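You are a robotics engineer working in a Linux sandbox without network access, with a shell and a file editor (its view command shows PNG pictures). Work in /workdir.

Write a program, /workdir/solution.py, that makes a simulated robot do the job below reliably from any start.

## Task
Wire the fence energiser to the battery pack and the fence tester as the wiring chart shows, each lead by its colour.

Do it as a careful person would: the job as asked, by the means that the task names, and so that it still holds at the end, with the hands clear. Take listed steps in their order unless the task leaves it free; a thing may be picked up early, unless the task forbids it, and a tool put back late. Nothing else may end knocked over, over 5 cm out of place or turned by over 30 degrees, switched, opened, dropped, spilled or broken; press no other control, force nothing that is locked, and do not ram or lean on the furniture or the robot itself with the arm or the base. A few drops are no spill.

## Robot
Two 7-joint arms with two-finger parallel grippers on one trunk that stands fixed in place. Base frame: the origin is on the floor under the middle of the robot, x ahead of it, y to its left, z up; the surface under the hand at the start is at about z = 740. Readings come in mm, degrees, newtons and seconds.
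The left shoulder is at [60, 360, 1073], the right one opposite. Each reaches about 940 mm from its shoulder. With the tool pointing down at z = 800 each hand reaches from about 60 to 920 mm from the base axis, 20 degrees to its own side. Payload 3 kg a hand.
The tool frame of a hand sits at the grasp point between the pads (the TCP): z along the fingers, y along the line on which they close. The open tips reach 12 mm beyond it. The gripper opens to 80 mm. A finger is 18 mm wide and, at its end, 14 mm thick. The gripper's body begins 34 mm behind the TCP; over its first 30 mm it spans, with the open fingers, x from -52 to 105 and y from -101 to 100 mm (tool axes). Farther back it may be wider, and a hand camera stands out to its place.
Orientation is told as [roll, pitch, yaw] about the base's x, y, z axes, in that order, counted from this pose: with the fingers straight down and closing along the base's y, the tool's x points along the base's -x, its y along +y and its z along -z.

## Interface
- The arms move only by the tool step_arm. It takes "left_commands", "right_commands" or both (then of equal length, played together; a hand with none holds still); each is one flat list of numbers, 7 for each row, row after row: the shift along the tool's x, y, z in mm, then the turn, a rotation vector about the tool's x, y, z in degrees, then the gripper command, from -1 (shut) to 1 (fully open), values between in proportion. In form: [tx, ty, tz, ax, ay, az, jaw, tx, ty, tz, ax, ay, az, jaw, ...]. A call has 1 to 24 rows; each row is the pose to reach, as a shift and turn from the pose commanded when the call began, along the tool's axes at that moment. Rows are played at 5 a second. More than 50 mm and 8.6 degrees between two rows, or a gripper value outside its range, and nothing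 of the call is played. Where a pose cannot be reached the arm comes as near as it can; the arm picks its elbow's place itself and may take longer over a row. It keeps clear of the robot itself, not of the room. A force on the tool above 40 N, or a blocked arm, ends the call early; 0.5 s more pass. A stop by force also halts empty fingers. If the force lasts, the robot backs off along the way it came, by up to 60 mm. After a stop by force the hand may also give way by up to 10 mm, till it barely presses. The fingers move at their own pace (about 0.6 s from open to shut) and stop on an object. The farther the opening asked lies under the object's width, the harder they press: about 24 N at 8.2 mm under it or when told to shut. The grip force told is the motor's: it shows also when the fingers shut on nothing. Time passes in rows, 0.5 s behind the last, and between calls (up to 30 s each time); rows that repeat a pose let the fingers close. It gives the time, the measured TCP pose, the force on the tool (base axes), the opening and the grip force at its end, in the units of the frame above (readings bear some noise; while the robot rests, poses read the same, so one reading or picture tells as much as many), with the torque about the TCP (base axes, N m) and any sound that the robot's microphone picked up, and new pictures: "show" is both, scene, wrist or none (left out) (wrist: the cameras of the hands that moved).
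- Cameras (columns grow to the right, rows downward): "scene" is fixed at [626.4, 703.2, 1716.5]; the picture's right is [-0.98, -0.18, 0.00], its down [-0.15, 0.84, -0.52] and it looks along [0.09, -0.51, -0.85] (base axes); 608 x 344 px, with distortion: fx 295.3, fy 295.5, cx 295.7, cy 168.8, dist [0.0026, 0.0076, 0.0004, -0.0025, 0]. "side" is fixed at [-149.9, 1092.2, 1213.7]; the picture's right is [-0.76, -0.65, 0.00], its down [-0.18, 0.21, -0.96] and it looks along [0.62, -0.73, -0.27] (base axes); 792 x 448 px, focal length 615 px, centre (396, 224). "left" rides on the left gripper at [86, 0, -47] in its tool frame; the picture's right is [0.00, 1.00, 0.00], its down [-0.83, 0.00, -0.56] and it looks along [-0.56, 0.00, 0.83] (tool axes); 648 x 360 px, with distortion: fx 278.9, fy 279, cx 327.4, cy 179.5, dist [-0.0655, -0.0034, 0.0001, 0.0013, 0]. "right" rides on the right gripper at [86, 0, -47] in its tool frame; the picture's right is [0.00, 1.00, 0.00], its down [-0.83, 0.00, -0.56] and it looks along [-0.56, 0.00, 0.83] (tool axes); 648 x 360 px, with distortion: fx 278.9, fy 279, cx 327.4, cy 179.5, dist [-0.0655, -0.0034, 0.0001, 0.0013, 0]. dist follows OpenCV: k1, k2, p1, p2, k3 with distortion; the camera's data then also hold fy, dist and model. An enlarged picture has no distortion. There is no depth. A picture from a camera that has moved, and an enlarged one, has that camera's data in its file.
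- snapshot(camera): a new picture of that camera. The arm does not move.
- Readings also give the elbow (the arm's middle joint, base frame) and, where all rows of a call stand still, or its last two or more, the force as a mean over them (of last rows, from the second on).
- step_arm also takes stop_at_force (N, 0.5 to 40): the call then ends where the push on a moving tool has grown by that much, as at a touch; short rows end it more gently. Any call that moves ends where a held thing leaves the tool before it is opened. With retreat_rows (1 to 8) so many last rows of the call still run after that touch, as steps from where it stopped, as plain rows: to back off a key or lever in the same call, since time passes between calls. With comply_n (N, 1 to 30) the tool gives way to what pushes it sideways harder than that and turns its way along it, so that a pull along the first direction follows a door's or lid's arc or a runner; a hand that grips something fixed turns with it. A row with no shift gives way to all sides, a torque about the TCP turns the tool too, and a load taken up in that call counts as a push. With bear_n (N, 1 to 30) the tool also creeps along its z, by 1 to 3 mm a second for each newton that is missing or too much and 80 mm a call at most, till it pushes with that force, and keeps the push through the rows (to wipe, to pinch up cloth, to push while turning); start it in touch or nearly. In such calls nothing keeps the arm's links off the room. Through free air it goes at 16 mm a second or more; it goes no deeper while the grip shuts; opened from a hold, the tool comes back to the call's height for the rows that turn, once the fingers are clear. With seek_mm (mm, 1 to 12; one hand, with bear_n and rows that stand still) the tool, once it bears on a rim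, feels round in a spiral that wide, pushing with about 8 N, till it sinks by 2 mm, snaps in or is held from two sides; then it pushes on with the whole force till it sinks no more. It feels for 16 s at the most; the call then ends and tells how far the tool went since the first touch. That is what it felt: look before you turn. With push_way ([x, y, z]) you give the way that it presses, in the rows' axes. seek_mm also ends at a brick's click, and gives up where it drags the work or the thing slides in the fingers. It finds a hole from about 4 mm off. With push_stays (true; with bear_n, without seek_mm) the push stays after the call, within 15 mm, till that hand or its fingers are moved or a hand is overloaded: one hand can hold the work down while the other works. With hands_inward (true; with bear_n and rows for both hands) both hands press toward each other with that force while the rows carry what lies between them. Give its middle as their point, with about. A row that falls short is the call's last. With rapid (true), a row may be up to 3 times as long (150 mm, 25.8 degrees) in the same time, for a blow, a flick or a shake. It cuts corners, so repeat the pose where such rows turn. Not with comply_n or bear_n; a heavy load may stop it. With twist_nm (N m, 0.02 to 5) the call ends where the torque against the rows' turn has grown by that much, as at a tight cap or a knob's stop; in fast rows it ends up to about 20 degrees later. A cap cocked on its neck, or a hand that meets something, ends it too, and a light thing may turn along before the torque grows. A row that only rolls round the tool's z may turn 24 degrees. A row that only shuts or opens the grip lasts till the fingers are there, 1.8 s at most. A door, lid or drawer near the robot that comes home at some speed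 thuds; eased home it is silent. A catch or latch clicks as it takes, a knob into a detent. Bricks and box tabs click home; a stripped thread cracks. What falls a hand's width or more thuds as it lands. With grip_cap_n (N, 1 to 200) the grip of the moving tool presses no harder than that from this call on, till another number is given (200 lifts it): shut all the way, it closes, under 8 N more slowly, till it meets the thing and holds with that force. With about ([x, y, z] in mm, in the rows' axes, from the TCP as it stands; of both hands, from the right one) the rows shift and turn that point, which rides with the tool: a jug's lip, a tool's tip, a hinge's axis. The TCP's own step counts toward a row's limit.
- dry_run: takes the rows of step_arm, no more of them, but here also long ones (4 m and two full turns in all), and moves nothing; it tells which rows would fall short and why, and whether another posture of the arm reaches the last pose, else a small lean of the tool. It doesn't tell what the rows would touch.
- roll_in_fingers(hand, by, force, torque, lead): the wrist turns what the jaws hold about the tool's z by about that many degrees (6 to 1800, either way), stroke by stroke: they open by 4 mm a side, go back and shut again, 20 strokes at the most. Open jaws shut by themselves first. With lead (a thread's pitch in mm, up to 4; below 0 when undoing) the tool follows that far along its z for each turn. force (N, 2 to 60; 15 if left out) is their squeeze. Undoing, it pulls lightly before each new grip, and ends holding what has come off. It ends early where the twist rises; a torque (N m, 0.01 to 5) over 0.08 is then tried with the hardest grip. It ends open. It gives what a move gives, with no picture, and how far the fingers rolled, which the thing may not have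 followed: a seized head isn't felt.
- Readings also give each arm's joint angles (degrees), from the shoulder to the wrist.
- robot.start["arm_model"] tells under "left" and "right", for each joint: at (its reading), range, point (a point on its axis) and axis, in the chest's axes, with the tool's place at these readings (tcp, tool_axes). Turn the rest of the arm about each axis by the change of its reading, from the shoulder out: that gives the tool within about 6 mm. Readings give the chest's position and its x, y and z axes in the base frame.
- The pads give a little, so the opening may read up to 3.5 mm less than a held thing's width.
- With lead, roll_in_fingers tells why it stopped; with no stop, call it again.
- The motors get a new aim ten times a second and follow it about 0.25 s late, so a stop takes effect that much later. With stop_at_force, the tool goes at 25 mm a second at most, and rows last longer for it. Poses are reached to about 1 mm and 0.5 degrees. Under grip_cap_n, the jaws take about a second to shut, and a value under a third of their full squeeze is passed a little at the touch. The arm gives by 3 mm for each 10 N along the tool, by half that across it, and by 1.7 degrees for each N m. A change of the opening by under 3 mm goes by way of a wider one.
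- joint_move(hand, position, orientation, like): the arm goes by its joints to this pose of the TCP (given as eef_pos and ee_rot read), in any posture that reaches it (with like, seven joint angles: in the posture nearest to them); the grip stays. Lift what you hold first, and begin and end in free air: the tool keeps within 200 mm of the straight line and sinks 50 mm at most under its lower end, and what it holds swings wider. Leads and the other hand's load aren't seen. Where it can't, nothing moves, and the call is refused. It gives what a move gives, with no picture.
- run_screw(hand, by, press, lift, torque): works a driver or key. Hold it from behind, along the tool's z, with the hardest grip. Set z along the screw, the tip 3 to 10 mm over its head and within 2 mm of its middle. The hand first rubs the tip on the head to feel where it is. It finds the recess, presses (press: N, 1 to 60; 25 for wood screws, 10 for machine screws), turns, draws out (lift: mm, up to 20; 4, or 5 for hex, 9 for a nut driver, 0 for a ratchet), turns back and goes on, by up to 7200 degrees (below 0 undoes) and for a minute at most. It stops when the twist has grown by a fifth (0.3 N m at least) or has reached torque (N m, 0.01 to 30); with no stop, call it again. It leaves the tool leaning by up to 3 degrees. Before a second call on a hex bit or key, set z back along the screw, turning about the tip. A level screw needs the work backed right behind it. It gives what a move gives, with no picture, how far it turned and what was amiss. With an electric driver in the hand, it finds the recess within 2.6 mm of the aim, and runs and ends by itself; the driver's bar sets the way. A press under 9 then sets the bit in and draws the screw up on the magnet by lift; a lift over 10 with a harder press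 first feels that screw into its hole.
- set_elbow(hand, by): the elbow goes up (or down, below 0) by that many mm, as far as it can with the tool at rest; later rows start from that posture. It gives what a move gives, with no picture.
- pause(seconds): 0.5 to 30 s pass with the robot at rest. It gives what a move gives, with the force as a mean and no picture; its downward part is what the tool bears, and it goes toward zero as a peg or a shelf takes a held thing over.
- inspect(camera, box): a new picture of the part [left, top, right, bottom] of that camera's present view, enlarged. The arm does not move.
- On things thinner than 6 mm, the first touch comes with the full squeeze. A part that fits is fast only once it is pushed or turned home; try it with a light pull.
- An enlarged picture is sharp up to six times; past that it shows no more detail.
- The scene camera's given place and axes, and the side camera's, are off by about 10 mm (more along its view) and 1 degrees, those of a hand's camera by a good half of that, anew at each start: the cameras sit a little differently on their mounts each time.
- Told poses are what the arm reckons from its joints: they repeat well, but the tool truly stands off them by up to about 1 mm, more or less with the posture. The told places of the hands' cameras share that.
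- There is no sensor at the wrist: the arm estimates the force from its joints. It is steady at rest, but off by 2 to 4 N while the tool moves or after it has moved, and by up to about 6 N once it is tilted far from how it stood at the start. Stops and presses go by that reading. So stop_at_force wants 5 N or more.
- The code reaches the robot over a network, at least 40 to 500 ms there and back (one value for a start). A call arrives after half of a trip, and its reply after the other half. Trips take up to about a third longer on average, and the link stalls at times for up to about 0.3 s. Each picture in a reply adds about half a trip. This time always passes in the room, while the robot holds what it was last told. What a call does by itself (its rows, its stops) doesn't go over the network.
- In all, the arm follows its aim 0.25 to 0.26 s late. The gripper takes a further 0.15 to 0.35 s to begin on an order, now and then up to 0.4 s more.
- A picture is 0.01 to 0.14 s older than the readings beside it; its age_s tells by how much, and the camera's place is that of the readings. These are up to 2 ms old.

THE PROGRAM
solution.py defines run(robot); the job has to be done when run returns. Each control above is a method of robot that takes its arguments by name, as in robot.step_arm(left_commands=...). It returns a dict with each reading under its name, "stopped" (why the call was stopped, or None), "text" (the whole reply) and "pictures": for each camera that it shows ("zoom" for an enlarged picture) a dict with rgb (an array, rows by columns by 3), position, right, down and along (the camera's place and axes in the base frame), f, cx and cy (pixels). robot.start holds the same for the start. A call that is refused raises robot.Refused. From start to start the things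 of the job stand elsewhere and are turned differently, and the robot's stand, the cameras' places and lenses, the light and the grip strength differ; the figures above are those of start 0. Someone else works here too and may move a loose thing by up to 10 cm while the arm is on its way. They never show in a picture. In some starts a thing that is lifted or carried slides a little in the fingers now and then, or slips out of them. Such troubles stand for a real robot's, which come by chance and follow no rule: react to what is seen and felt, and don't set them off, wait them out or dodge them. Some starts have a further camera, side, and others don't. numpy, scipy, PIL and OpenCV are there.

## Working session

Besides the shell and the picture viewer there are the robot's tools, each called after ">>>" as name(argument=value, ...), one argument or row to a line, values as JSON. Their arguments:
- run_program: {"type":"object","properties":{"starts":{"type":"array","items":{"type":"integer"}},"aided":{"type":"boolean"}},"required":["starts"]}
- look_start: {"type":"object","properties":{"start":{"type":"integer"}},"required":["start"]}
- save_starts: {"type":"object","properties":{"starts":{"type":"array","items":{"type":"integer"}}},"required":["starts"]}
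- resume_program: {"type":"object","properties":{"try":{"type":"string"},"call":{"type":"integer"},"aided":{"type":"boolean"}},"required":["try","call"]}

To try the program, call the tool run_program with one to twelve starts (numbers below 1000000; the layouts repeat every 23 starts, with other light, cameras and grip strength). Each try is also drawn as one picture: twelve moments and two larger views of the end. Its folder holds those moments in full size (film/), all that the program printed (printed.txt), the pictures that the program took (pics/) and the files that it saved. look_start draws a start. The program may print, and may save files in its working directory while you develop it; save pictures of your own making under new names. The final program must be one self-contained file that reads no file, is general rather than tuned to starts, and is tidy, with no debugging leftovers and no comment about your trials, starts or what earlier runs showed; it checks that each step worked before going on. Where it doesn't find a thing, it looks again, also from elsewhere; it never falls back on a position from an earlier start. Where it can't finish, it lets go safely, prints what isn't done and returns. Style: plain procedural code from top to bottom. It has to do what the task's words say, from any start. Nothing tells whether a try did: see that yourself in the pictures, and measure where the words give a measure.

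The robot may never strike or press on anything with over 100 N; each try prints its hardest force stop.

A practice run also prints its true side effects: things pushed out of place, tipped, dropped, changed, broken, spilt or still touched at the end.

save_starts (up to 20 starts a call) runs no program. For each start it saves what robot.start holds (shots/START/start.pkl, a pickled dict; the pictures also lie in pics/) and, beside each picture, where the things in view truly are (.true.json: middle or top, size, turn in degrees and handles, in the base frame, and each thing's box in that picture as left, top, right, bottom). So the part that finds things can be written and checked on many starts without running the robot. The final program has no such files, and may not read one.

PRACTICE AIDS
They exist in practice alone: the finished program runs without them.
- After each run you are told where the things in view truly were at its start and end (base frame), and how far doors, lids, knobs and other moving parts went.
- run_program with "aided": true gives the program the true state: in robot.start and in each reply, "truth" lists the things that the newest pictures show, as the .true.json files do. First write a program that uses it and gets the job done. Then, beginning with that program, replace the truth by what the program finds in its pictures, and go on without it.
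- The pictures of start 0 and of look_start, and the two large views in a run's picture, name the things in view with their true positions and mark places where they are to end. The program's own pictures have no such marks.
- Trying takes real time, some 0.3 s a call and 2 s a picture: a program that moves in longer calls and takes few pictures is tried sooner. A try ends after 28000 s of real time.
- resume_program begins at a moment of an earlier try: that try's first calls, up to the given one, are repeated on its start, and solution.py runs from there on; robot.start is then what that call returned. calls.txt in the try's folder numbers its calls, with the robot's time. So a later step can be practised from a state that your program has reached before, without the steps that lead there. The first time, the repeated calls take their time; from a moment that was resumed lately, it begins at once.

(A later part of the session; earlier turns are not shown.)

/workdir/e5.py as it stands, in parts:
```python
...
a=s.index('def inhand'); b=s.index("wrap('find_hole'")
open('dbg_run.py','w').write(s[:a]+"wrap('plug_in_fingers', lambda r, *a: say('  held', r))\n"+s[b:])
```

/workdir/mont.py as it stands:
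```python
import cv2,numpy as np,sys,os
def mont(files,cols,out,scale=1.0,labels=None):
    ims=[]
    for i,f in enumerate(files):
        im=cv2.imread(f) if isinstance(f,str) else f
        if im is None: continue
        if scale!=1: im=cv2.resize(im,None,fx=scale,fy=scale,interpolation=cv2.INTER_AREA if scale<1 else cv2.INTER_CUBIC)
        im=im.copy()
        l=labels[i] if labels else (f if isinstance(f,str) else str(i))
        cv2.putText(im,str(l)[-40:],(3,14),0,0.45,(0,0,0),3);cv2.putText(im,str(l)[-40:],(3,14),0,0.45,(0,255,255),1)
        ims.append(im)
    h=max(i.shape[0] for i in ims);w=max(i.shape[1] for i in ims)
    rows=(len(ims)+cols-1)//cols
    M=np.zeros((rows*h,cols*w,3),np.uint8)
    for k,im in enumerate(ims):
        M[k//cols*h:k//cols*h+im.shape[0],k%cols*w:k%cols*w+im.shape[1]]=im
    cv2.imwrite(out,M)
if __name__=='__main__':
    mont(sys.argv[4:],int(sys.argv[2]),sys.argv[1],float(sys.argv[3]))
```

>>> run_program(
  starts=[483,487,490,495,497,500,501,502,503,504,505],
)

```text
start 483: the program ran to its end; ended at 1448 s after 679 calls; force stops 0; side effects: none; picture: runs/023_start483/film.png
truly, at the start (base frame, mm): red lead middle [761.0, 380.0, 743.0]; red plug middle [866.0, 436.0, 746.0], turned -70.0 degrees; red plug middle [889.0, 372.0, 746.0], turned -70.0 degrees; black lead middle [601.0, 591.0, 743.0]; black plug middle [716.0, 546.0, 746.0], turned -127.0 degrees; black plug middle [675.0, 491.0, 746.0], turned -127.0 degrees; green lead middle [752.0, -232.0, 744.0]; green plug middle [865.0, -185.0, 746.0], turned -81.0 degrees; green plug middle [876.0, -252.0, 746.0], turned -81.0 degrees; orange lead middle [657.0, -276.0, 743.0]; orange plug middle [762.0, -210.0, 746.0], turned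 -74.0 degrees; orange plug middle [781.0, -275.0, 746.0], turned -74.0 degrees; fence tester middle [795.0, -80.0, 795.0], turned -90.0 degrees; fence energiser middle [795.0, 100.0, 800.0], turned -90.0 degrees; battery pack middle [795.0, 280.0, 811.0], turned -90.0 degrees
truly, at the end (base frame, mm): red lead middle [618.0, 247.0, 759.0]; red plug middle [732.0, 305.0, 780.0], turned -90.0 degrees; red plug middle [733.0, 176.0, 780.0], turned -91.0 degrees; black lead middle [617.0, 191.0, 760.0]; black plug middle [733.0, 253.0, 780.0], turned -90.0 degrees; black plug middle [732.0, 127.0, 780.0], turned -91.0 degrees; green lead middle [628.0, 44.0, 758.0]; green plug middle [724.0, -34.0, 747.0], turned -134.0 degrees; green plug middle [731.0, 75.0, 780.0], turned -91.0 degrees; orange lead middle [624.0, 17.0, 760.0]; orange plug middle [729.0, 27.0, 780.0], turned -93.0 degrees; orange plug middle [733.0, -53.0, 780.0], turned -91.0 degrees; label middle [788.0, 695.0, 815.0], turned -90.0 degrees; battery pack middle [795.0, 280.0, 811.0], turned -90.0 degrees; fence tester middle [795.0, -80.0, 795.0], turned -90.0 degrees; follower middle [755.0, -500.0, 760.0], turned -90.0 degrees
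Not done: the green lead is not home in the tester's EARTH socket.

start 487: the program ran to its end; ended at 916 s after 351 calls; force stops 0; side effects: none; picture: runs/023_start487/film.png
truly, at the start (base frame, mm): red lead middle [810.0, 470.0, 743.0]; red plug middle [925.0, 428.0, 746.0], turned -126.0 degrees; red plug middle [887.0, 371.0, 746.0], turned -127.0 degrees; black lead middle [745.0, 483.0, 745.0]; black plug middle [868.0, 491.0, 747.0], turned -100.0 degrees; black plug middle [854.0, 426.0, 747.0], turned -102.0 degrees; green lead middle [800.0, -208.0, 745.0]; green plug middle [917.0, -188.0, 746.0], turned -101.0 degrees; green plug middle [918.0, -257.0, 746.0], turned -98.0 degrees; orange lead middle [728.0, -193.0, 743.0]; orange plug middle [852.0, -208.0, 746.0], turned -109.0 degrees; orange plug middle [824.0, -268.0, 746.0], turned -110.0 degrees; fence tester middle [795.0, -80.0, 795.0], turned -90.0 degrees; fence energiser middle [795.0, 100.0, 800.0], turned -90.0 degrees
truly, at the end (base frame, mm): red lead middle [608.0, 225.0, 759.0]; red plug middle [711.0, 304.0, 780.0], turned -84.0 degrees; red plug middle [733.0, 175.0, 780.0], turned -90.0 degrees; black lead middle [613.0, 172.0, 758.0]; black plug middle [717.0, 252.0, 780.0], turned -84.0 degrees; black plug middle [733.0, 126.0, 780.0], turned -90.0 degrees; green lead middle [622.0, -15.0, 760.0]; green plug middle [733.0, 74.0, 780.0], turned -90.0 degrees; green plug middle [733.0, -106.0, 780.0], turned -90.0 degrees; orange lead middle [617.0, -6.0, 761.0]; orange plug middle [733.0, 25.0, 780.0], turned -90.0 degrees; orange plug middle [733.0, -54.0, 780.0], turned -90.0 degrees; battery pack middle [777.0, 285.0, 811.0], turned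 -84.0 degrees; label middle [788.0, 695.0, 815.0], turned -90.0 degrees; fence tester middle [796.0, -80.0, 795.0], turned -90.0 degrees; follower middle [755.0, -500.0, 760.0], turned -90.0 degrees

start 490: the program ran to its end; ended at 656 s after 287 calls; force stops 0; side effects: none; picture: runs/023_start490/film.png
truly, at the start (base frame, mm): red lead middle [596.0, 438.0, 743.0]; red plug middle [719.0, 452.0, 746.0], turned -99.0 degrees; red plug middle [708.0, 385.0, 746.0], turned -99.0 degrees; black lead middle [700.0, 462.0, 744.0]; black plug middle [821.0, 485.0, 746.0], turned -94.0 degrees; black plug middle [816.0, 416.0, 746.0], turned -94.0 degrees; green lead middle [657.0, -191.0, 743.0]; green plug middle [780.0, -175.0, 746.0], turned -99.0 degrees; green plug middle [769.0, -242.0, 746.0], turned -99.0 degrees; orange lead middle [811.0, -349.0, 743.0]; orange plug middle [916.0, -284.0, 746.0], turned -74.0 degrees; orange plug middle [935.0, -349.0, 746.0], turned -74.0 degrees; fence tester middle [776.0, -85.0, 795.0], turned -94.0 degrees; battery pack middle [790.0, 284.0, 811.0], turned -89.0 degrees; fence energiser middle [795.0, 100.0, 800.0], turned -90.0 degrees; follower middle [755.0, -500.0, 760.0], turned -90.0 degrees
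truly, at the end (base frame, mm): red lead middle [615.0, 237.0, 758.0]; red plug middle [727.0, 309.0, 780.0], turned -89.0 degrees; red plug middle [733.0, 175.0, 780.0], turned -90.0 degrees; black lead middle [622.0, 197.0, 773.0]; black plug middle [733.0, 126.0, 780.0], turned -90.0 degrees; black plug middle [728.0, 257.0, 780.0], turned 90.0 degrees; green lead middle [618.0, -9.0, 759.0]; green plug middle [733.0, 74.0, 780.0], turned -90.0 degrees; green plug middle [725.0, -106.0, 780.0], turned -95.0 degrees; orange lead middle [615.0, -15.0, 760.0]; orange plug middle [733.0, 25.0, 780.0], turned -90.0 degrees; orange plug middle [730.0, -55.0, 780.0], turned -94.0 degrees; label middle [788.0, 695.0, 815.0], turned -90.0 degrees; fence tester middle [791.0, -86.0, 795.0], turned -95.0 degrees; battery pack middle [790.0, 284.0, 811.0], turned -89.0 degrees; follower middle [755.0, -500.0, 760.0], turned -90.0 degrees

start 495: the program ran to its end; ended at 679 s after 298 calls; force stops 1, the hardest at 40 N; side effects: none; picture: runs/023_start495/film.png
truly, at the start (base frame, mm): red lead middle [636.0, 406.0, 743.0]; red plug middle [756.0, 435.0, 746.0], turned -93.0 degrees; red plug middle [754.0, 366.0, 746.0], turned -91.0 degrees; black lead middle [711.0, 414.0, 744.0]; black plug middle [812.0, 472.0, 746.0], turned -79.0 degrees; black plug middle [844.0, 402.0, 746.0], turned -81.0 degrees; green lead middle [596.0, -223.0, 743.0]; green plug middle [680.0, -132.0, 746.0], turned -59.0 degrees; green plug middle [715.0, -190.0, 746.0], turned -59.0 degrees; orange lead middle [773.0, -226.0, 743.0]; orange plug middle [900.0, -207.0, 746.0], turned -108.0 degrees; orange plug middle [879.0, -271.0, 746.0], turned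 -108.0 degrees; fence tester middle [777.0, -85.0, 795.0], turned -95.0 degrees
truly, at the end (base frame, mm): red lead middle [618.0, 239.0, 759.0]; red plug middle [732.0, 305.0, 780.0], turned -90.0 degrees; red plug middle [733.0, 175.0, 780.0], turned -90.0 degrees; black lead middle [617.0, 186.0, 760.0]; black plug middle [732.0, 254.0, 779.0], turned -90.0 degrees; black plug middle [733.0, 126.0, 780.0], turned -90.0 degrees; green lead middle [618.0, -9.0, 759.0]; green plug middle [733.0, 74.0, 780.0], turned -90.0 degrees; green plug middle [725.0, -105.0, 780.0], turned -96.0 degrees; orange lead middle [615.0, -19.0, 760.0]; orange plug middle [733.0, 25.0, 780.0], turned -90.0 degrees; orange plug middle [730.0, -54.0, 780.0], turned -94.0 degrees; label middle [788.0, 695.0, 815.0], turned -90.0 degrees; fence tester middle [791.0, -85.0, 795.0], turned -95.0 degrees; battery pack middle [795.0, 280.0, 811.0], turned -90.0 degrees; follower middle [755.0, -500.0, 760.0], turned -90.0 degrees

start 497: the program ran to its end; ended at 746 s after 299 calls; force stops 0; side effects: none; picture: runs/023_start497/film.png
truly, at the start (base frame, mm): red lead middle [755.0, 564.0, 743.0]; red plug middle [878.0, 566.0, 746.0], turned -105.0 degrees; red plug middle [861.0, 500.0, 746.0], turned -105.0 degrees; black lead middle [677.0, 627.0, 744.0]; black plug middle [801.0, 637.0, 746.0], turned -101.0 degrees; black plug middle [787.0, 571.0, 746.0], turned -102.0 degrees; green lead middle [570.0, -98.0, 741.0]; green plug middle [690.0, -67.0, 746.0], turned -91.0 degrees; green plug middle [688.0, -134.0, 746.0], turned -91.0 degrees; orange lead middle [751.0, -149.0, 743.0]; orange plug middle [874.0, -110.0, 746.0], turned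 -114.0 degrees; orange plug middle [847.0, -172.0, 746.0], turned -114.0 degrees; fence tester middle [795.0, 20.0, 795.0], turned -90.0 degrees; fence energiser middle [784.0, 201.0, 800.0], turned -91.0 degrees; follower middle [755.0, -400.0, 760.0], turned -90.0 degrees
truly, at the end (base frame, mm): red lead middle [625.0, 297.0, 762.0]; red plug middle [698.0, 406.0, 780.0], turned -88.0 degrees; red plug middle [728.0, 275.0, 780.0], turned -88.0 degrees; black lead middle [611.0, 306.0, 766.0]; black plug middle [699.0, 355.0, 780.0], turned -88.0 degrees; black plug middle [729.0, 226.0, 780.0], turned -90.0 degrees; green lead middle [621.0, 83.0, 759.0]; green plug middle [731.0, 174.0, 780.0], turned -88.0 degrees; green plug middle [733.0, -6.0, 780.0], turned -90.0 degrees; orange lead middle [621.0, 59.0, 760.0]; orange plug middle [732.0, 125.0, 780.0], turned -89.0 degrees; orange plug middle [733.0, 46.0, 780.0], turned -89.0 degrees; battery pack middle [761.0, 383.0, 811.0], turned -88.0 degrees; label middle [788.0, 795.0, 815.0], turned -90.0 degrees; fence tester middle [796.0, 20.0, 795.0], turned -90.0 degrees; follower middle [755.0, -400.0, 760.0], turned -90.0 degrees

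start 500: the program ran to its end; ended at 682 s after 284 calls; force stops 0; side effects: none; picture: runs/023_start500/film.png
truly, at the start (base frame, mm): red lead middle [579.0, 337.0, 742.0]; red plug middle [702.0, 350.0, 746.0], turned -100.0 degrees; red plug middle [691.0, 284.0, 746.0], turned -100.0 degrees; black lead middle [607.0, 564.0, 743.0]; black plug middle [730.0, 578.0, 746.0], turned -99.0 degrees; black plug middle [719.0, 511.0, 746.0], turned -99.0 degrees; green lead middle [681.0, -181.0, 745.0]; green plug middle [801.0, -182.0, 746.0], turned -104.0 degrees; green plug middle [785.0, -248.0, 746.0], turned -104.0 degrees; orange lead middle [573.0, -167.0, 742.0]; orange plug middle [695.0, -148.0, 746.0], turned -97.0 degrees; orange plug middle [687.0, -215.0, 746.0], turned -97.0 degrees; fence tester middle [795.0, -80.0, 795.0], turned -90.0 degrees; battery pack middle [795.0, 280.0, 811.0], turned -90.0 degrees; fence energiser middle [795.0, 100.0, 800.0], turned -90.0 degrees
truly, at the end (base frame, mm): red lead middle [618.0, 240.0, 759.0]; red plug middle [732.0, 305.0, 780.0], turned -90.0 degrees; red plug middle [733.0, 175.0, 780.0], turned -90.0 degrees; black lead middle [618.0, 189.0, 760.0]; black plug middle [733.0, 253.0, 780.0], turned -90.0 degrees; black plug middle [733.0, 126.0, 780.0], turned -90.0 degrees; green lead middle [623.0, -11.0, 759.0]; green plug middle [733.0, 74.0, 780.0], turned -90.0 degrees; green plug middle [733.0, -106.0, 780.0], turned -90.0 degrees; orange lead middle [617.0, -10.0, 759.0]; orange plug middle [733.0, 25.0, 780.0], turned -90.0 degrees; orange plug middle [733.0, -54.0, 780.0], turned -90.0 degrees; label middle [788.0, 695.0, 815.0], turned -90.0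 degrees; battery pack middle [796.0, 279.0, 811.0], turned -90.0 degrees; fence tester middle [796.0, -80.0, 795.0], turned -90.0 degrees; follower middle [755.0, -500.0, 760.0], turned -90.0 degrees

start 501: the program ran to its end; ended at 666 s after 316 calls; force stops 0; side effects: none; picture: runs/023_start501/film.png
truly, at the start (base frame, mm): red lead middle [816.0, 394.0, 743.0]; red plug middle [939.0, 394.0, 746.0], turned -105.0 degrees; red plug middle [922.0, 330.0, 746.0], turned -110.0 degrees; black lead middle [572.0, 398.0, 742.0]; black plug middle [665.0, 478.0, 746.0], turned -65.0 degrees; black plug middle [693.0, 417.0, 746.0], turned -65.0 degrees; green lead middle [623.0, -191.0, 743.0]; green plug middle [744.0, -165.0, 746.0], turned -93.0 degrees; green plug middle [740.0, -232.0, 746.0], turned -93.0 degrees; orange lead middle [682.0, -325.0, 743.0]; orange plug middle [802.0, -298.0, 746.0], turned -93.0 degrees; orange plug middle [798.0, -366.0, 746.0], turned -93.0 degrees; fence tester middle [795.0, -80.0, 795.0], turned -90.0 degrees
truly, at the end (base frame, mm): red lead middle [617.0, 238.0, 761.0]; red plug middle [732.0, 306.0, 780.0], turned -90.0 degrees; red plug middle [733.0, 175.0, 780.0], turned -90.0 degrees; black lead middle [618.0, 184.0, 759.0]; black plug middle [732.0, 254.0, 780.0], turned -90.0 degrees; black plug middle [733.0, 126.0, 780.0], turned -90.0 degrees; green lead middle [622.0, -14.0, 759.0]; green plug middle [733.0, 73.0, 780.0], turned -90.0 degrees; green plug middle [733.0, -106.0, 780.0], turned -90.0 degrees; orange lead middle [616.0, -12.0, 760.0]; orange plug middle [733.0, 25.0, 780.0], turned -90.0 degrees; orange plug middle [733.0, -54.0, 780.0], turned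 -90.0 degrees; label middle [788.0, 695.0, 815.0], turned -90.0 degrees; battery pack middle [795.0, 280.0, 811.0], turned -90.0 degrees; fence tester middle [796.0, -80.0, 795.0], turned -90.0 degrees; follower middle [755.0, -500.0, 760.0], turned -90.0 degrees

start 502: the program ran to its end; ended at 573 s after 254 calls; force stops 0; side effects: none; picture: runs/023_start502/film.png
truly, at the start (base frame, mm): red lead middle [573.0, 337.0, 742.0]; red plug middle [658.0, 426.0, 746.0], turned -60.0 degrees; red plug middle [692.0, 368.0, 746.0], turned -60.0 degrees; black lead middle [681.0, 627.0, 743.0]; black plug middle [799.0, 591.0, 746.0], turned -123.0 degrees; black plug middle [763.0, 534.0, 746.0], turned -123.0 degrees; green lead middle [572.0, -165.0, 742.0]; green plug middle [695.0, -176.0, 746.0], turned -111.0 degrees; green plug middle [671.0, -239.0, 746.0], turned -111.0 degrees; orange lead middle [720.0, -261.0, 743.0]; orange plug middle [838.0, -209.0, 746.0], turned -106.0 degrees; orange plug middle [820.0, -274.0, 746.0], turned -106.0 degrees; fence tester middle [795.0, -80.0, 795.0], turned -90.0 degrees; fence energiser middle [795.0, 100.0, 800.0], turned -90.0 degrees; battery pack middle [789.0, 287.0, 811.0], turned -89.0 degrees
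truly, at the end (base frame, mm): red lead middle [615.0, 238.0, 759.0]; red plug middle [726.0, 312.0, 780.0], turned -89.0 degrees; red plug middle [733.0, 175.0, 780.0], turned -90.0 degrees; black lead middle [615.0, 186.0, 760.0]; black plug middle [727.0, 260.0, 780.0], turned -89.0 degrees; black plug middle [733.0, 126.0, 780.0], turned -90.0 degrees; green lead middle [622.0, -13.0, 759.0]; green plug middle [733.0, 74.0, 780.0], turned -90.0 degrees; green plug middle [733.0, -106.0, 780.0], turned -90.0 degrees; orange lead middle [621.0, -40.0, 760.0]; orange plug middle [733.0, 25.0, 780.0], turned -90.0 degrees; orange plug middle [733.0, -54.0, 780.0], turned -90.0 degrees; label middle [788.0, 695.0, 815.0], turned -90.0 degrees; battery pack middle [789.0, 287.0, 811.0], turned -89.0 degrees; fence tester middle [796.0, -80.0, 795.0], turned -90.0 degrees; follower middle [755.0, -500.0, 760.0], turned -90.0 degrees

start 503: the program ran to its end; ended at 677 s after 282 calls; force stops 0; side effects: none; picture: runs/023_start503/film.png
truly, at the start (base frame, mm): red lead middle [700.0, 392.0, 743.0]; red plug middle [816.0, 432.0, 746.0], turned -87.0 degrees; red plug middle [820.0, 364.0, 746.0], turned -87.0 degrees; black lead middle [761.0, 559.0, 743.0]; black plug middle [884.0, 548.0, 746.0], turned -111.0 degrees; black plug middle [859.0, 484.0, 746.0], turned -111.0 degrees; green lead middle [796.0, -196.0, 743.0]; green plug middle [923.0, -215.0, 746.0], turned -123.0 degrees; green plug middle [886.0, -272.0, 746.0], turned -123.0 degrees; orange lead middle [594.0, -280.0, 743.0]; orange plug middle [717.0, -291.0, 746.0], turned -111.0 degrees; orange plug middle [693.0, -354.0, 746.0], turned -111.0 degrees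; battery pack middle [795.0, 280.0, 811.0], turned -90.0 degrees; fence tester middle [773.0, -89.0, 795.0], turned -92.0 degrees; fence energiser middle [795.0, 100.0, 800.0], turned -90.0 degrees
truly, at the end (base frame, mm): red lead middle [618.0, 236.0, 759.0]; red plug middle [732.0, 306.0, 780.0], turned -90.0 degrees; red plug middle [733.0, 175.0, 780.0], turned -90.0 degrees; black lead middle [617.0, 189.0, 760.0]; black plug middle [732.0, 254.0, 780.0], turned -90.0 degrees; black plug middle [733.0, 126.0, 780.0], turned -90.0 degrees; green lead middle [618.0, -18.0, 761.0]; green plug middle [733.0, 74.0, 780.0], turned -90.0 degrees; green plug middle [725.0, -111.0, 780.0], turned -96.0 degrees; orange lead middle [616.0, -7.0, 758.0]; orange plug middle [733.0, 25.0, 780.0], turned -90.0 degrees; orange plug middle [730.0, -60.0, 780.0], turned -95.0 degrees; fence tester middle [791.0, -92.0, 795.0], turned -95.0 degrees; label middle [788.0, 695.0, 815.0], turned -90.0 degrees; battery pack middle [795.0, 280.0, 811.0], turned -90.0 degrees; follower middle [755.0, -500.0, 760.0], turned -90.0 degrees

start 504: the program ran to its end; ended at 649 s after 298 calls; force stops 0; side effects: none; picture: runs/023_start504/film.png
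truly, at the start (base frame, mm): red lead middle [621.0, 404.0, 743.0]; red plug middle [734.0, 453.0, 746.0], turned -83.0 degrees; red plug middle [743.0, 385.0, 746.0], turned -83.0 degrees; black lead middle [792.0, 592.0, 743.0]; black plug middle [917.0, 564.0, 746.0], turned -129.0 degrees; black plug middle [875.0, 511.0, 746.0], turned -129.0 degrees; green lead middle [807.0, -214.0, 743.0]; green plug middle [923.0, -171.0, 746.0], turned -86.0 degrees; green plug middle [928.0, -239.0, 746.0], turned -86.0 degrees; orange lead middle [813.0, -311.0, 743.0]; orange plug middle [933.0, -279.0, 746.0], turned -91.0 degrees; orange plug middle [932.0, -347.0, 746.0], turned -91.0 degrees; fence tester middle [786.0, -87.0, 795.0], turned -93.0 degrees; battery pack middle [780.0, 282.0, 811.0], turned -91.0 degrees
truly, at the end (base frame, mm): red lead middle [611.0, 235.0, 758.0]; red plug middle [718.0, 307.0, 780.0], turned -90.0 degrees; red plug middle [733.0, 175.0, 780.0], turned -90.0 degrees; black lead middle [613.0, 173.0, 760.0]; black plug middle [718.0, 256.0, 780.0], turned -91.0 degrees; black plug middle [733.0, 126.0, 780.0], turned -90.0 degrees; green lead middle [623.0, -16.0, 759.0]; green plug middle [733.0, 74.0, 780.0], turned -90.0 degrees; green plug middle [733.0, -112.0, 780.0], turned -90.0 degrees; orange lead middle [617.0, -21.0, 759.0]; orange plug middle [733.0, 25.0, 780.0], turned -90.0 degrees; orange plug middle [733.0, -60.0, 780.0], turned -90.0 degrees; battery pack middle [781.0, 282.0, 811.0], turned -90.0 degrees; label middle [788.0, 695.0, 815.0], turned -90.0 degrees; fence tester middle [796.0, -86.0, 795.0], turned -90.0 degrees; follower middle [755.0, -500.0, 760.0], turned -90.0 degrees

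start 505: the program ran to its end; ended at 668 s after 288 calls; force stops 0; side effects: none; picture: runs/023_start505/film.png
truly, at the start (base frame, mm): red lead middle [815.0, 389.0, 743.0]; red plug middle [920.0, 388.0, 746.0], turned -89.0 degrees; red plug middle [921.0, 320.0, 746.0], turned -89.0 degrees; black lead middle [738.0, 519.0, 743.0]; black plug middle [859.0, 546.0, 746.0], turned -94.0 degrees; black plug middle [855.0, 478.0, 746.0], turned -94.0 degrees; green lead middle [706.0, -237.0, 743.0]; green plug middle [817.0, -183.0, 746.0], turned -80.0 degrees; green plug middle [829.0, -249.0, 746.0], turned -80.0 degrees; orange lead middle [683.0, -356.0, 743.0]; orange plug middle [788.0, -291.0, 746.0], turned -74.0 degrees; orange plug middle [807.0, -356.0, 746.0], turned -74.0 degrees; fence tester middle [772.0, -88.0, 795.0], turned -93.0 degrees; battery pack middle [781.0, 282.0, 811.0], turned -89.0 degrees; fence energiser middle [795.0, 100.0, 800.0], turned -90.0 degrees
truly, at the end (base frame, mm): red lead middle [620.0, 255.0, 759.0]; red plug middle [717.0, 306.0, 780.0], turned -88.0 degrees; red plug middle [733.0, 175.0, 780.0], turned -90.0 degrees; black lead middle [611.0, 182.0, 759.0]; black plug middle [719.0, 254.0, 780.0], turned -88.0 degrees; black plug middle [733.0, 126.0, 780.0], turned -90.0 degrees; green lead middle [620.0, -12.0, 759.0]; green plug middle [733.0, 74.0, 780.0], turned -90.0 degrees; green plug middle [727.0, -110.0, 780.0], turned -94.0 degrees; orange lead middle [615.0, -14.0, 760.0]; orange plug middle [733.0, 25.0, 780.0], turned -90.0 degrees; orange plug middle [731.0, -59.0, 780.0], turned -92.0 degrees; battery pack middle [781.0, 282.0, 811.0], turned -88.0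 degrees; fence tester middle [792.0, -89.0, 795.0], turned -94.0 degrees; label middle [788.0, 695.0, 815.0], turned -90.0 degrees; follower middle [755.0, -500.0, 760.0], turned -90.0 degrees
```

View /workdir/runs/023_start483/film.png

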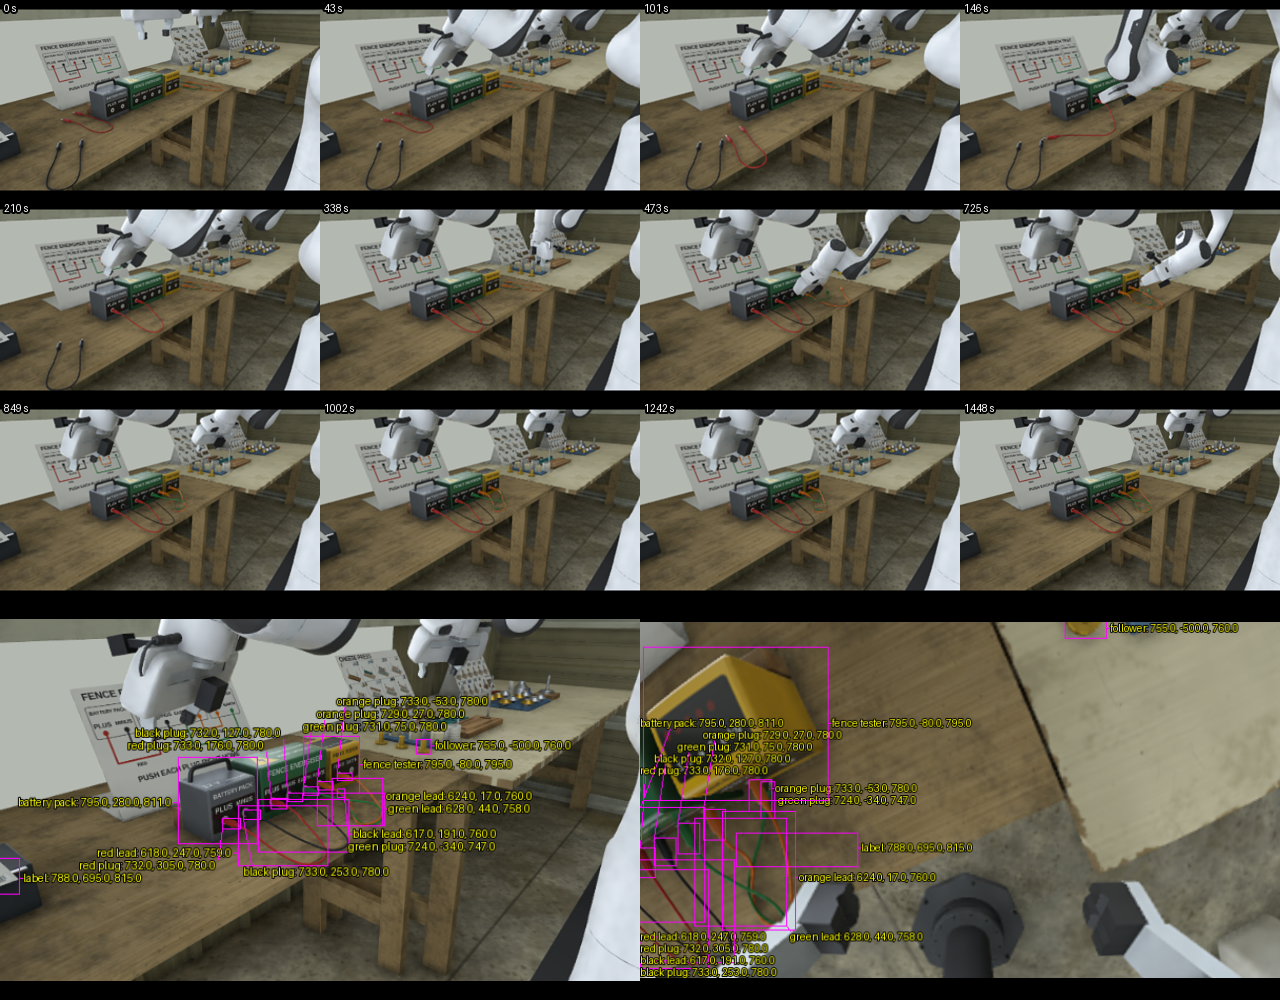

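```bash
cd /workdir; cp solution.py dev/final_023.py; cp -r src dev/src_023; ls runs/023_start483/pics | grep png | tr '\n' ' '; echo; cat runs/023_start483/pics/$(ls runs/023_start483/pics | grep json | tail -1) | head -c 700; echo; grep -c . runs/023_start483/calls.txt; grep snapshot runs/023_start483/calls.txt | awk '{printf "%s(%d) ",$1,$2}'
```

```text
000_left.png 000_right.png 000_scene.png 000_side.png 004_left.png 006_left.png 009_left.png 012_left.png 016_right.png 018_right.png 021_right.png 024_right.png 027_left.png 030_left.png 033_left.png 039_left.png 050_left.png 053_left.png 056_left.png 061_left.png 068_left.png 079_left.png 082_left.png 086_left.png 090_left.png 098_left.png 110_left.png 112_left.png 116_left.png 120_left.png 127_left.png 139_left.png 141_left.png 145_left.png 149_left.png 155_left.png 166_left.png 170_right.png 172_right.png 175_right.png 180_right.png 190_right.png 192_right.png 196_right.png 200_right.png 209_right.png 211_right.png 214_right.png 219_right.png 224_right.png 281_right.png 283_right.png 286_right.png 290_right.png 299_right.png 301_right.png 304_right.png 308_right.png 314_right.png 322_right.png 325_right.png 328_right.png 332_right.png 338_right.png 348_right.png 350_right.png 353_right.png 357_right.png 364_right.png 366_right.png 369_right.png 373_right.png 380_right.png 382_right.png 385_right.png 389_right.png 394_right.png 404_right.png 406_right.png 409_right.png 411_right.png 413_right.png 416_right.png 418_right.png 421_right.png 424_right.png 428_right.png 431_right.png 433_right.png 436_right.png 438_right.png 440_right.png 444_right.png 446_right.png 448_right.png 451_right.png 453_right.png 455_right.png 458_right.png 462_right.png 469_right.png 471_right.png 474_right.png 476_right.png 478_right.png 481_right.png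 483_right.png 485_right.png 488_right.png 493_right.png 496_right.png 498_right.png 501_right.png 503_right.png 505_right.png 508_right.png 510_right.png 512_right.png 515_right.png 517_right.png 521_left.png 524_right.png 526_right.png 529_right.png 531_right.png 533_right.png 536_right.png 538_right.png 540_right.png 543_right.png 545_right.png 548_right.png 551_right.png 555_right.png 561_right.png 563_right.png 566_right.png 568_right.png 570_right.png 573_right.png 575_right.png 578_right.png 581_right.png 583_right.png 585_right.png 588_right.png 592_right.png 600_right.png 602_right.png 606_right.png 608_right.png 610_right.png 613_right.png 615_right.png 617_right.png 620_right.png 624_right.png 627_right.png 629_right.png 632_right.png 634_right.png 637_right.png 640_right.png 642_right.png 644_right.png 647_right.png 649_right.png 651_right.png 654_right.png 658_right.png 666_right.png 668_right.png 672_right.png 674_right.png 685_right.png 687_right.png 690_right.png 692_right.png 694_right.png 697_right.png 699_right.png 701_right.png 704_right.png 709_right.png 717_right.png 719_right.png 722_right.png 724_right.png 726_right.png 729_right.png 731_right.png 733_right.png 736_right.png 738_right.png 
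{"position": [619.5, -19.0, 947.5], "right": [-0.0007, -1.0, -0.0024], "down": [-0.9366, 0.0015, -0.3504], "along": [0.3504, 0.0019, -0.9366], "f": 278.9, "cx": 327.4, "cy": 179.5, "fy": 279.0, "dist": [-0.0655, -0.0034, 0.0001, 0.0013, 0], "model": "radial", "age_s": 0.04}
679
3(16) 5(19) 7(22) 9(25) 12(33) 14(37) 16(40) 18(42) 20(49) 22(55) 25(59) 29(70) 37(95) 39(101) 42(105) 46(113) 51(127) 60(146) 62(152) 65(156) 69(164) 75(178) 85(201) 87(208) 90(212) 94(220) 100(235) 110(257) 112(263) 115(267) 119(275) 124(288) 134(310) 137(319) 139(325) 142(330) 146(342) 155(369) 157(375) 160(379) 164(387) 172(405) 174(411) 177(415) 181(423) 186(433) 239(531) 241(538) 244(542) 248(550) 256(565) 258(571) 261(575) 265(583) 270(595) 278(612) 280(618) 283(622) 287(630) 293(644) 302(663) 304(669) 307(673) 311(682) 317(694) 319(699) 322(703) 326(712) 332(725) 334(730) 337(734) 341(742) 346(755) 355(775) 357(780) 360(784) 362(788) 364(794) 367(797) 369(801) 371(807) 374(810) 378(822) 381(829) 383(835) 386(840) 388(843) 390(849) 393(852) 395(856) 397(862) 400(866) 402(870) 404(875) 407(880) 411(888) 417(902) 419(907) 422(911) 424(915) 426(920) 429(924) 431(927) 433(933) 436(937) 440(948) 443(955) 445(961) 448(966) 450(970) 452(975) 455(978) 457(982) 459(988) 462(992) 464(996) 467(1005) 470(1013) 472(1019) 475(1024) 477(1028) 479(1033) 482(1036) 484(1040) 486(1045) 489(1049) 491(1054) 493(1059) 496(1063) 500(1072) 506(1084) 508(1090) 511(1094) 513(1098) 515(1104) 518(1107) 520(1111) 522(1117) 525(1121) 527(1125) 529(1131) 532(1135) 536(1144) 544(1169) 546(1174) 549(1178) 551(1182) 553(1187) 556(1191) 558(1194) 560(1200) 563(1204) 567(1215) 570(1222) 572(1228) 575(1233) 577(1236) 579(1242) 582(1245) 584(1249) 586(1255) 589(1258) 591(1263) 593(1268) 596(1273) 600(1281) 608(1301) 610(1307) 613(1310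) 615(1314) 626(1340) 628(1345) 631(1349) 633(1353) 635(1358) 638(1362) 640(1366) 642(1371) 645(1376) 649(1384) 657(1404) 659(1410) 662(1414) 664(1417) 666(1422) 669(1425) 671(1429) 673(1434) 676(1438) 678(1441) 
```

```bash
cd /workdir && cat > seq.py <<'EOF'
import sys,cv2
from mont import mont
d=sys.argv[1]; ks=sys.argv[2:]
import glob
ims=[cv2.imread(glob.glob(f'runs/{d}/pics/{int(k):03d}_*.png')[0]) for k in ks]
mont(ims,4,'v/a.png',0.75,ks)
EOF
python seq.py 023_start483 175 196 214 219 224 281 286 301 308 314 325 332 338 350 357 366 373 382 389 394
```

```text
(no output)
```

View /workdir/v/a.png

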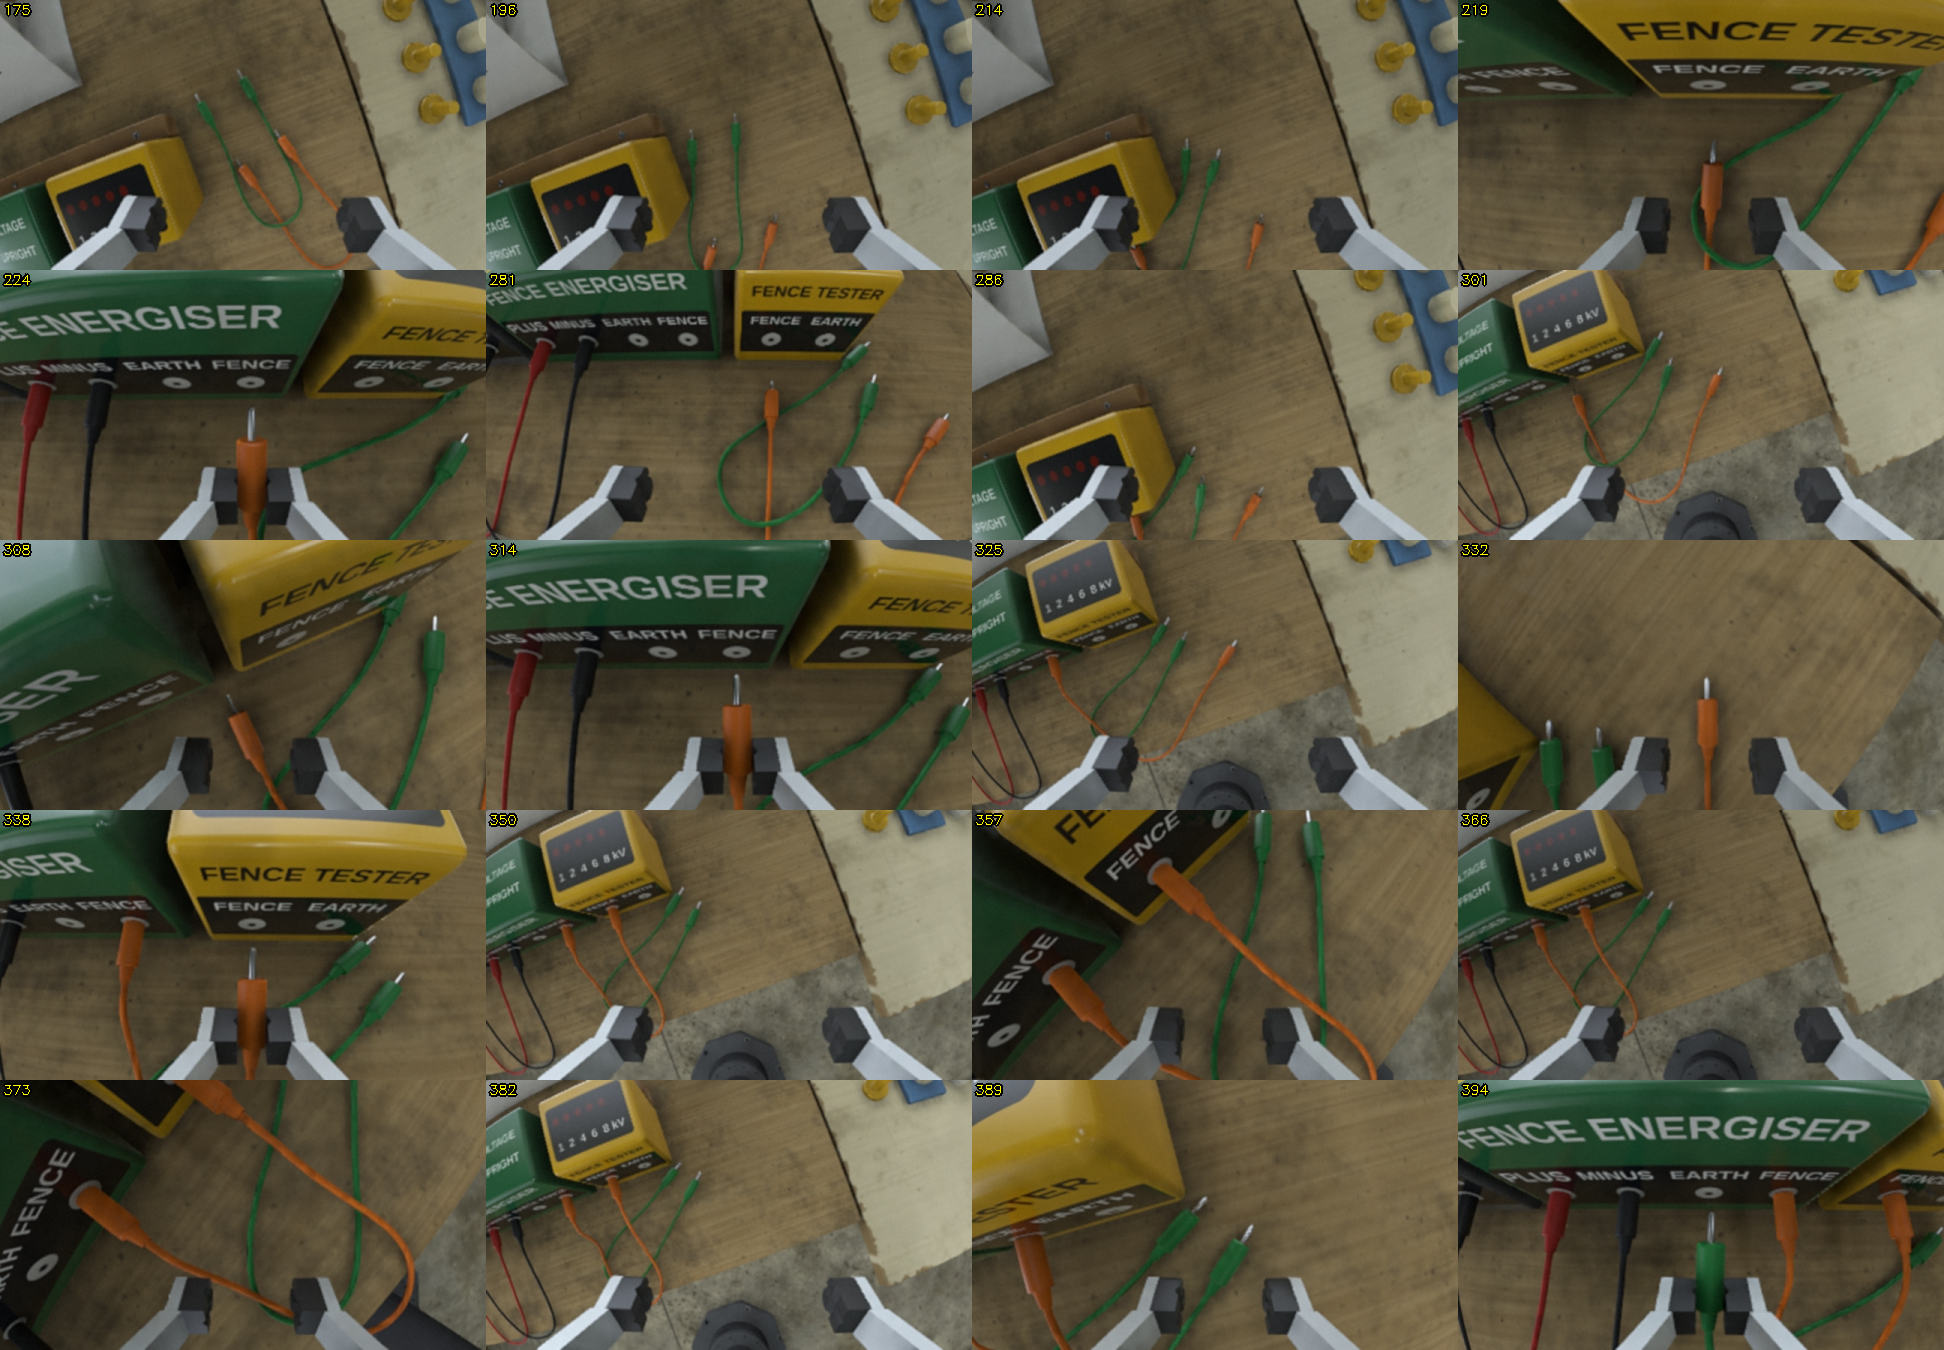

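```bash
cd /workdir && python seq.py 023_start483 404 406 428 431 462 469 493 555 561 592 600 624 658 666 709 717
```

```text
(no output)
```

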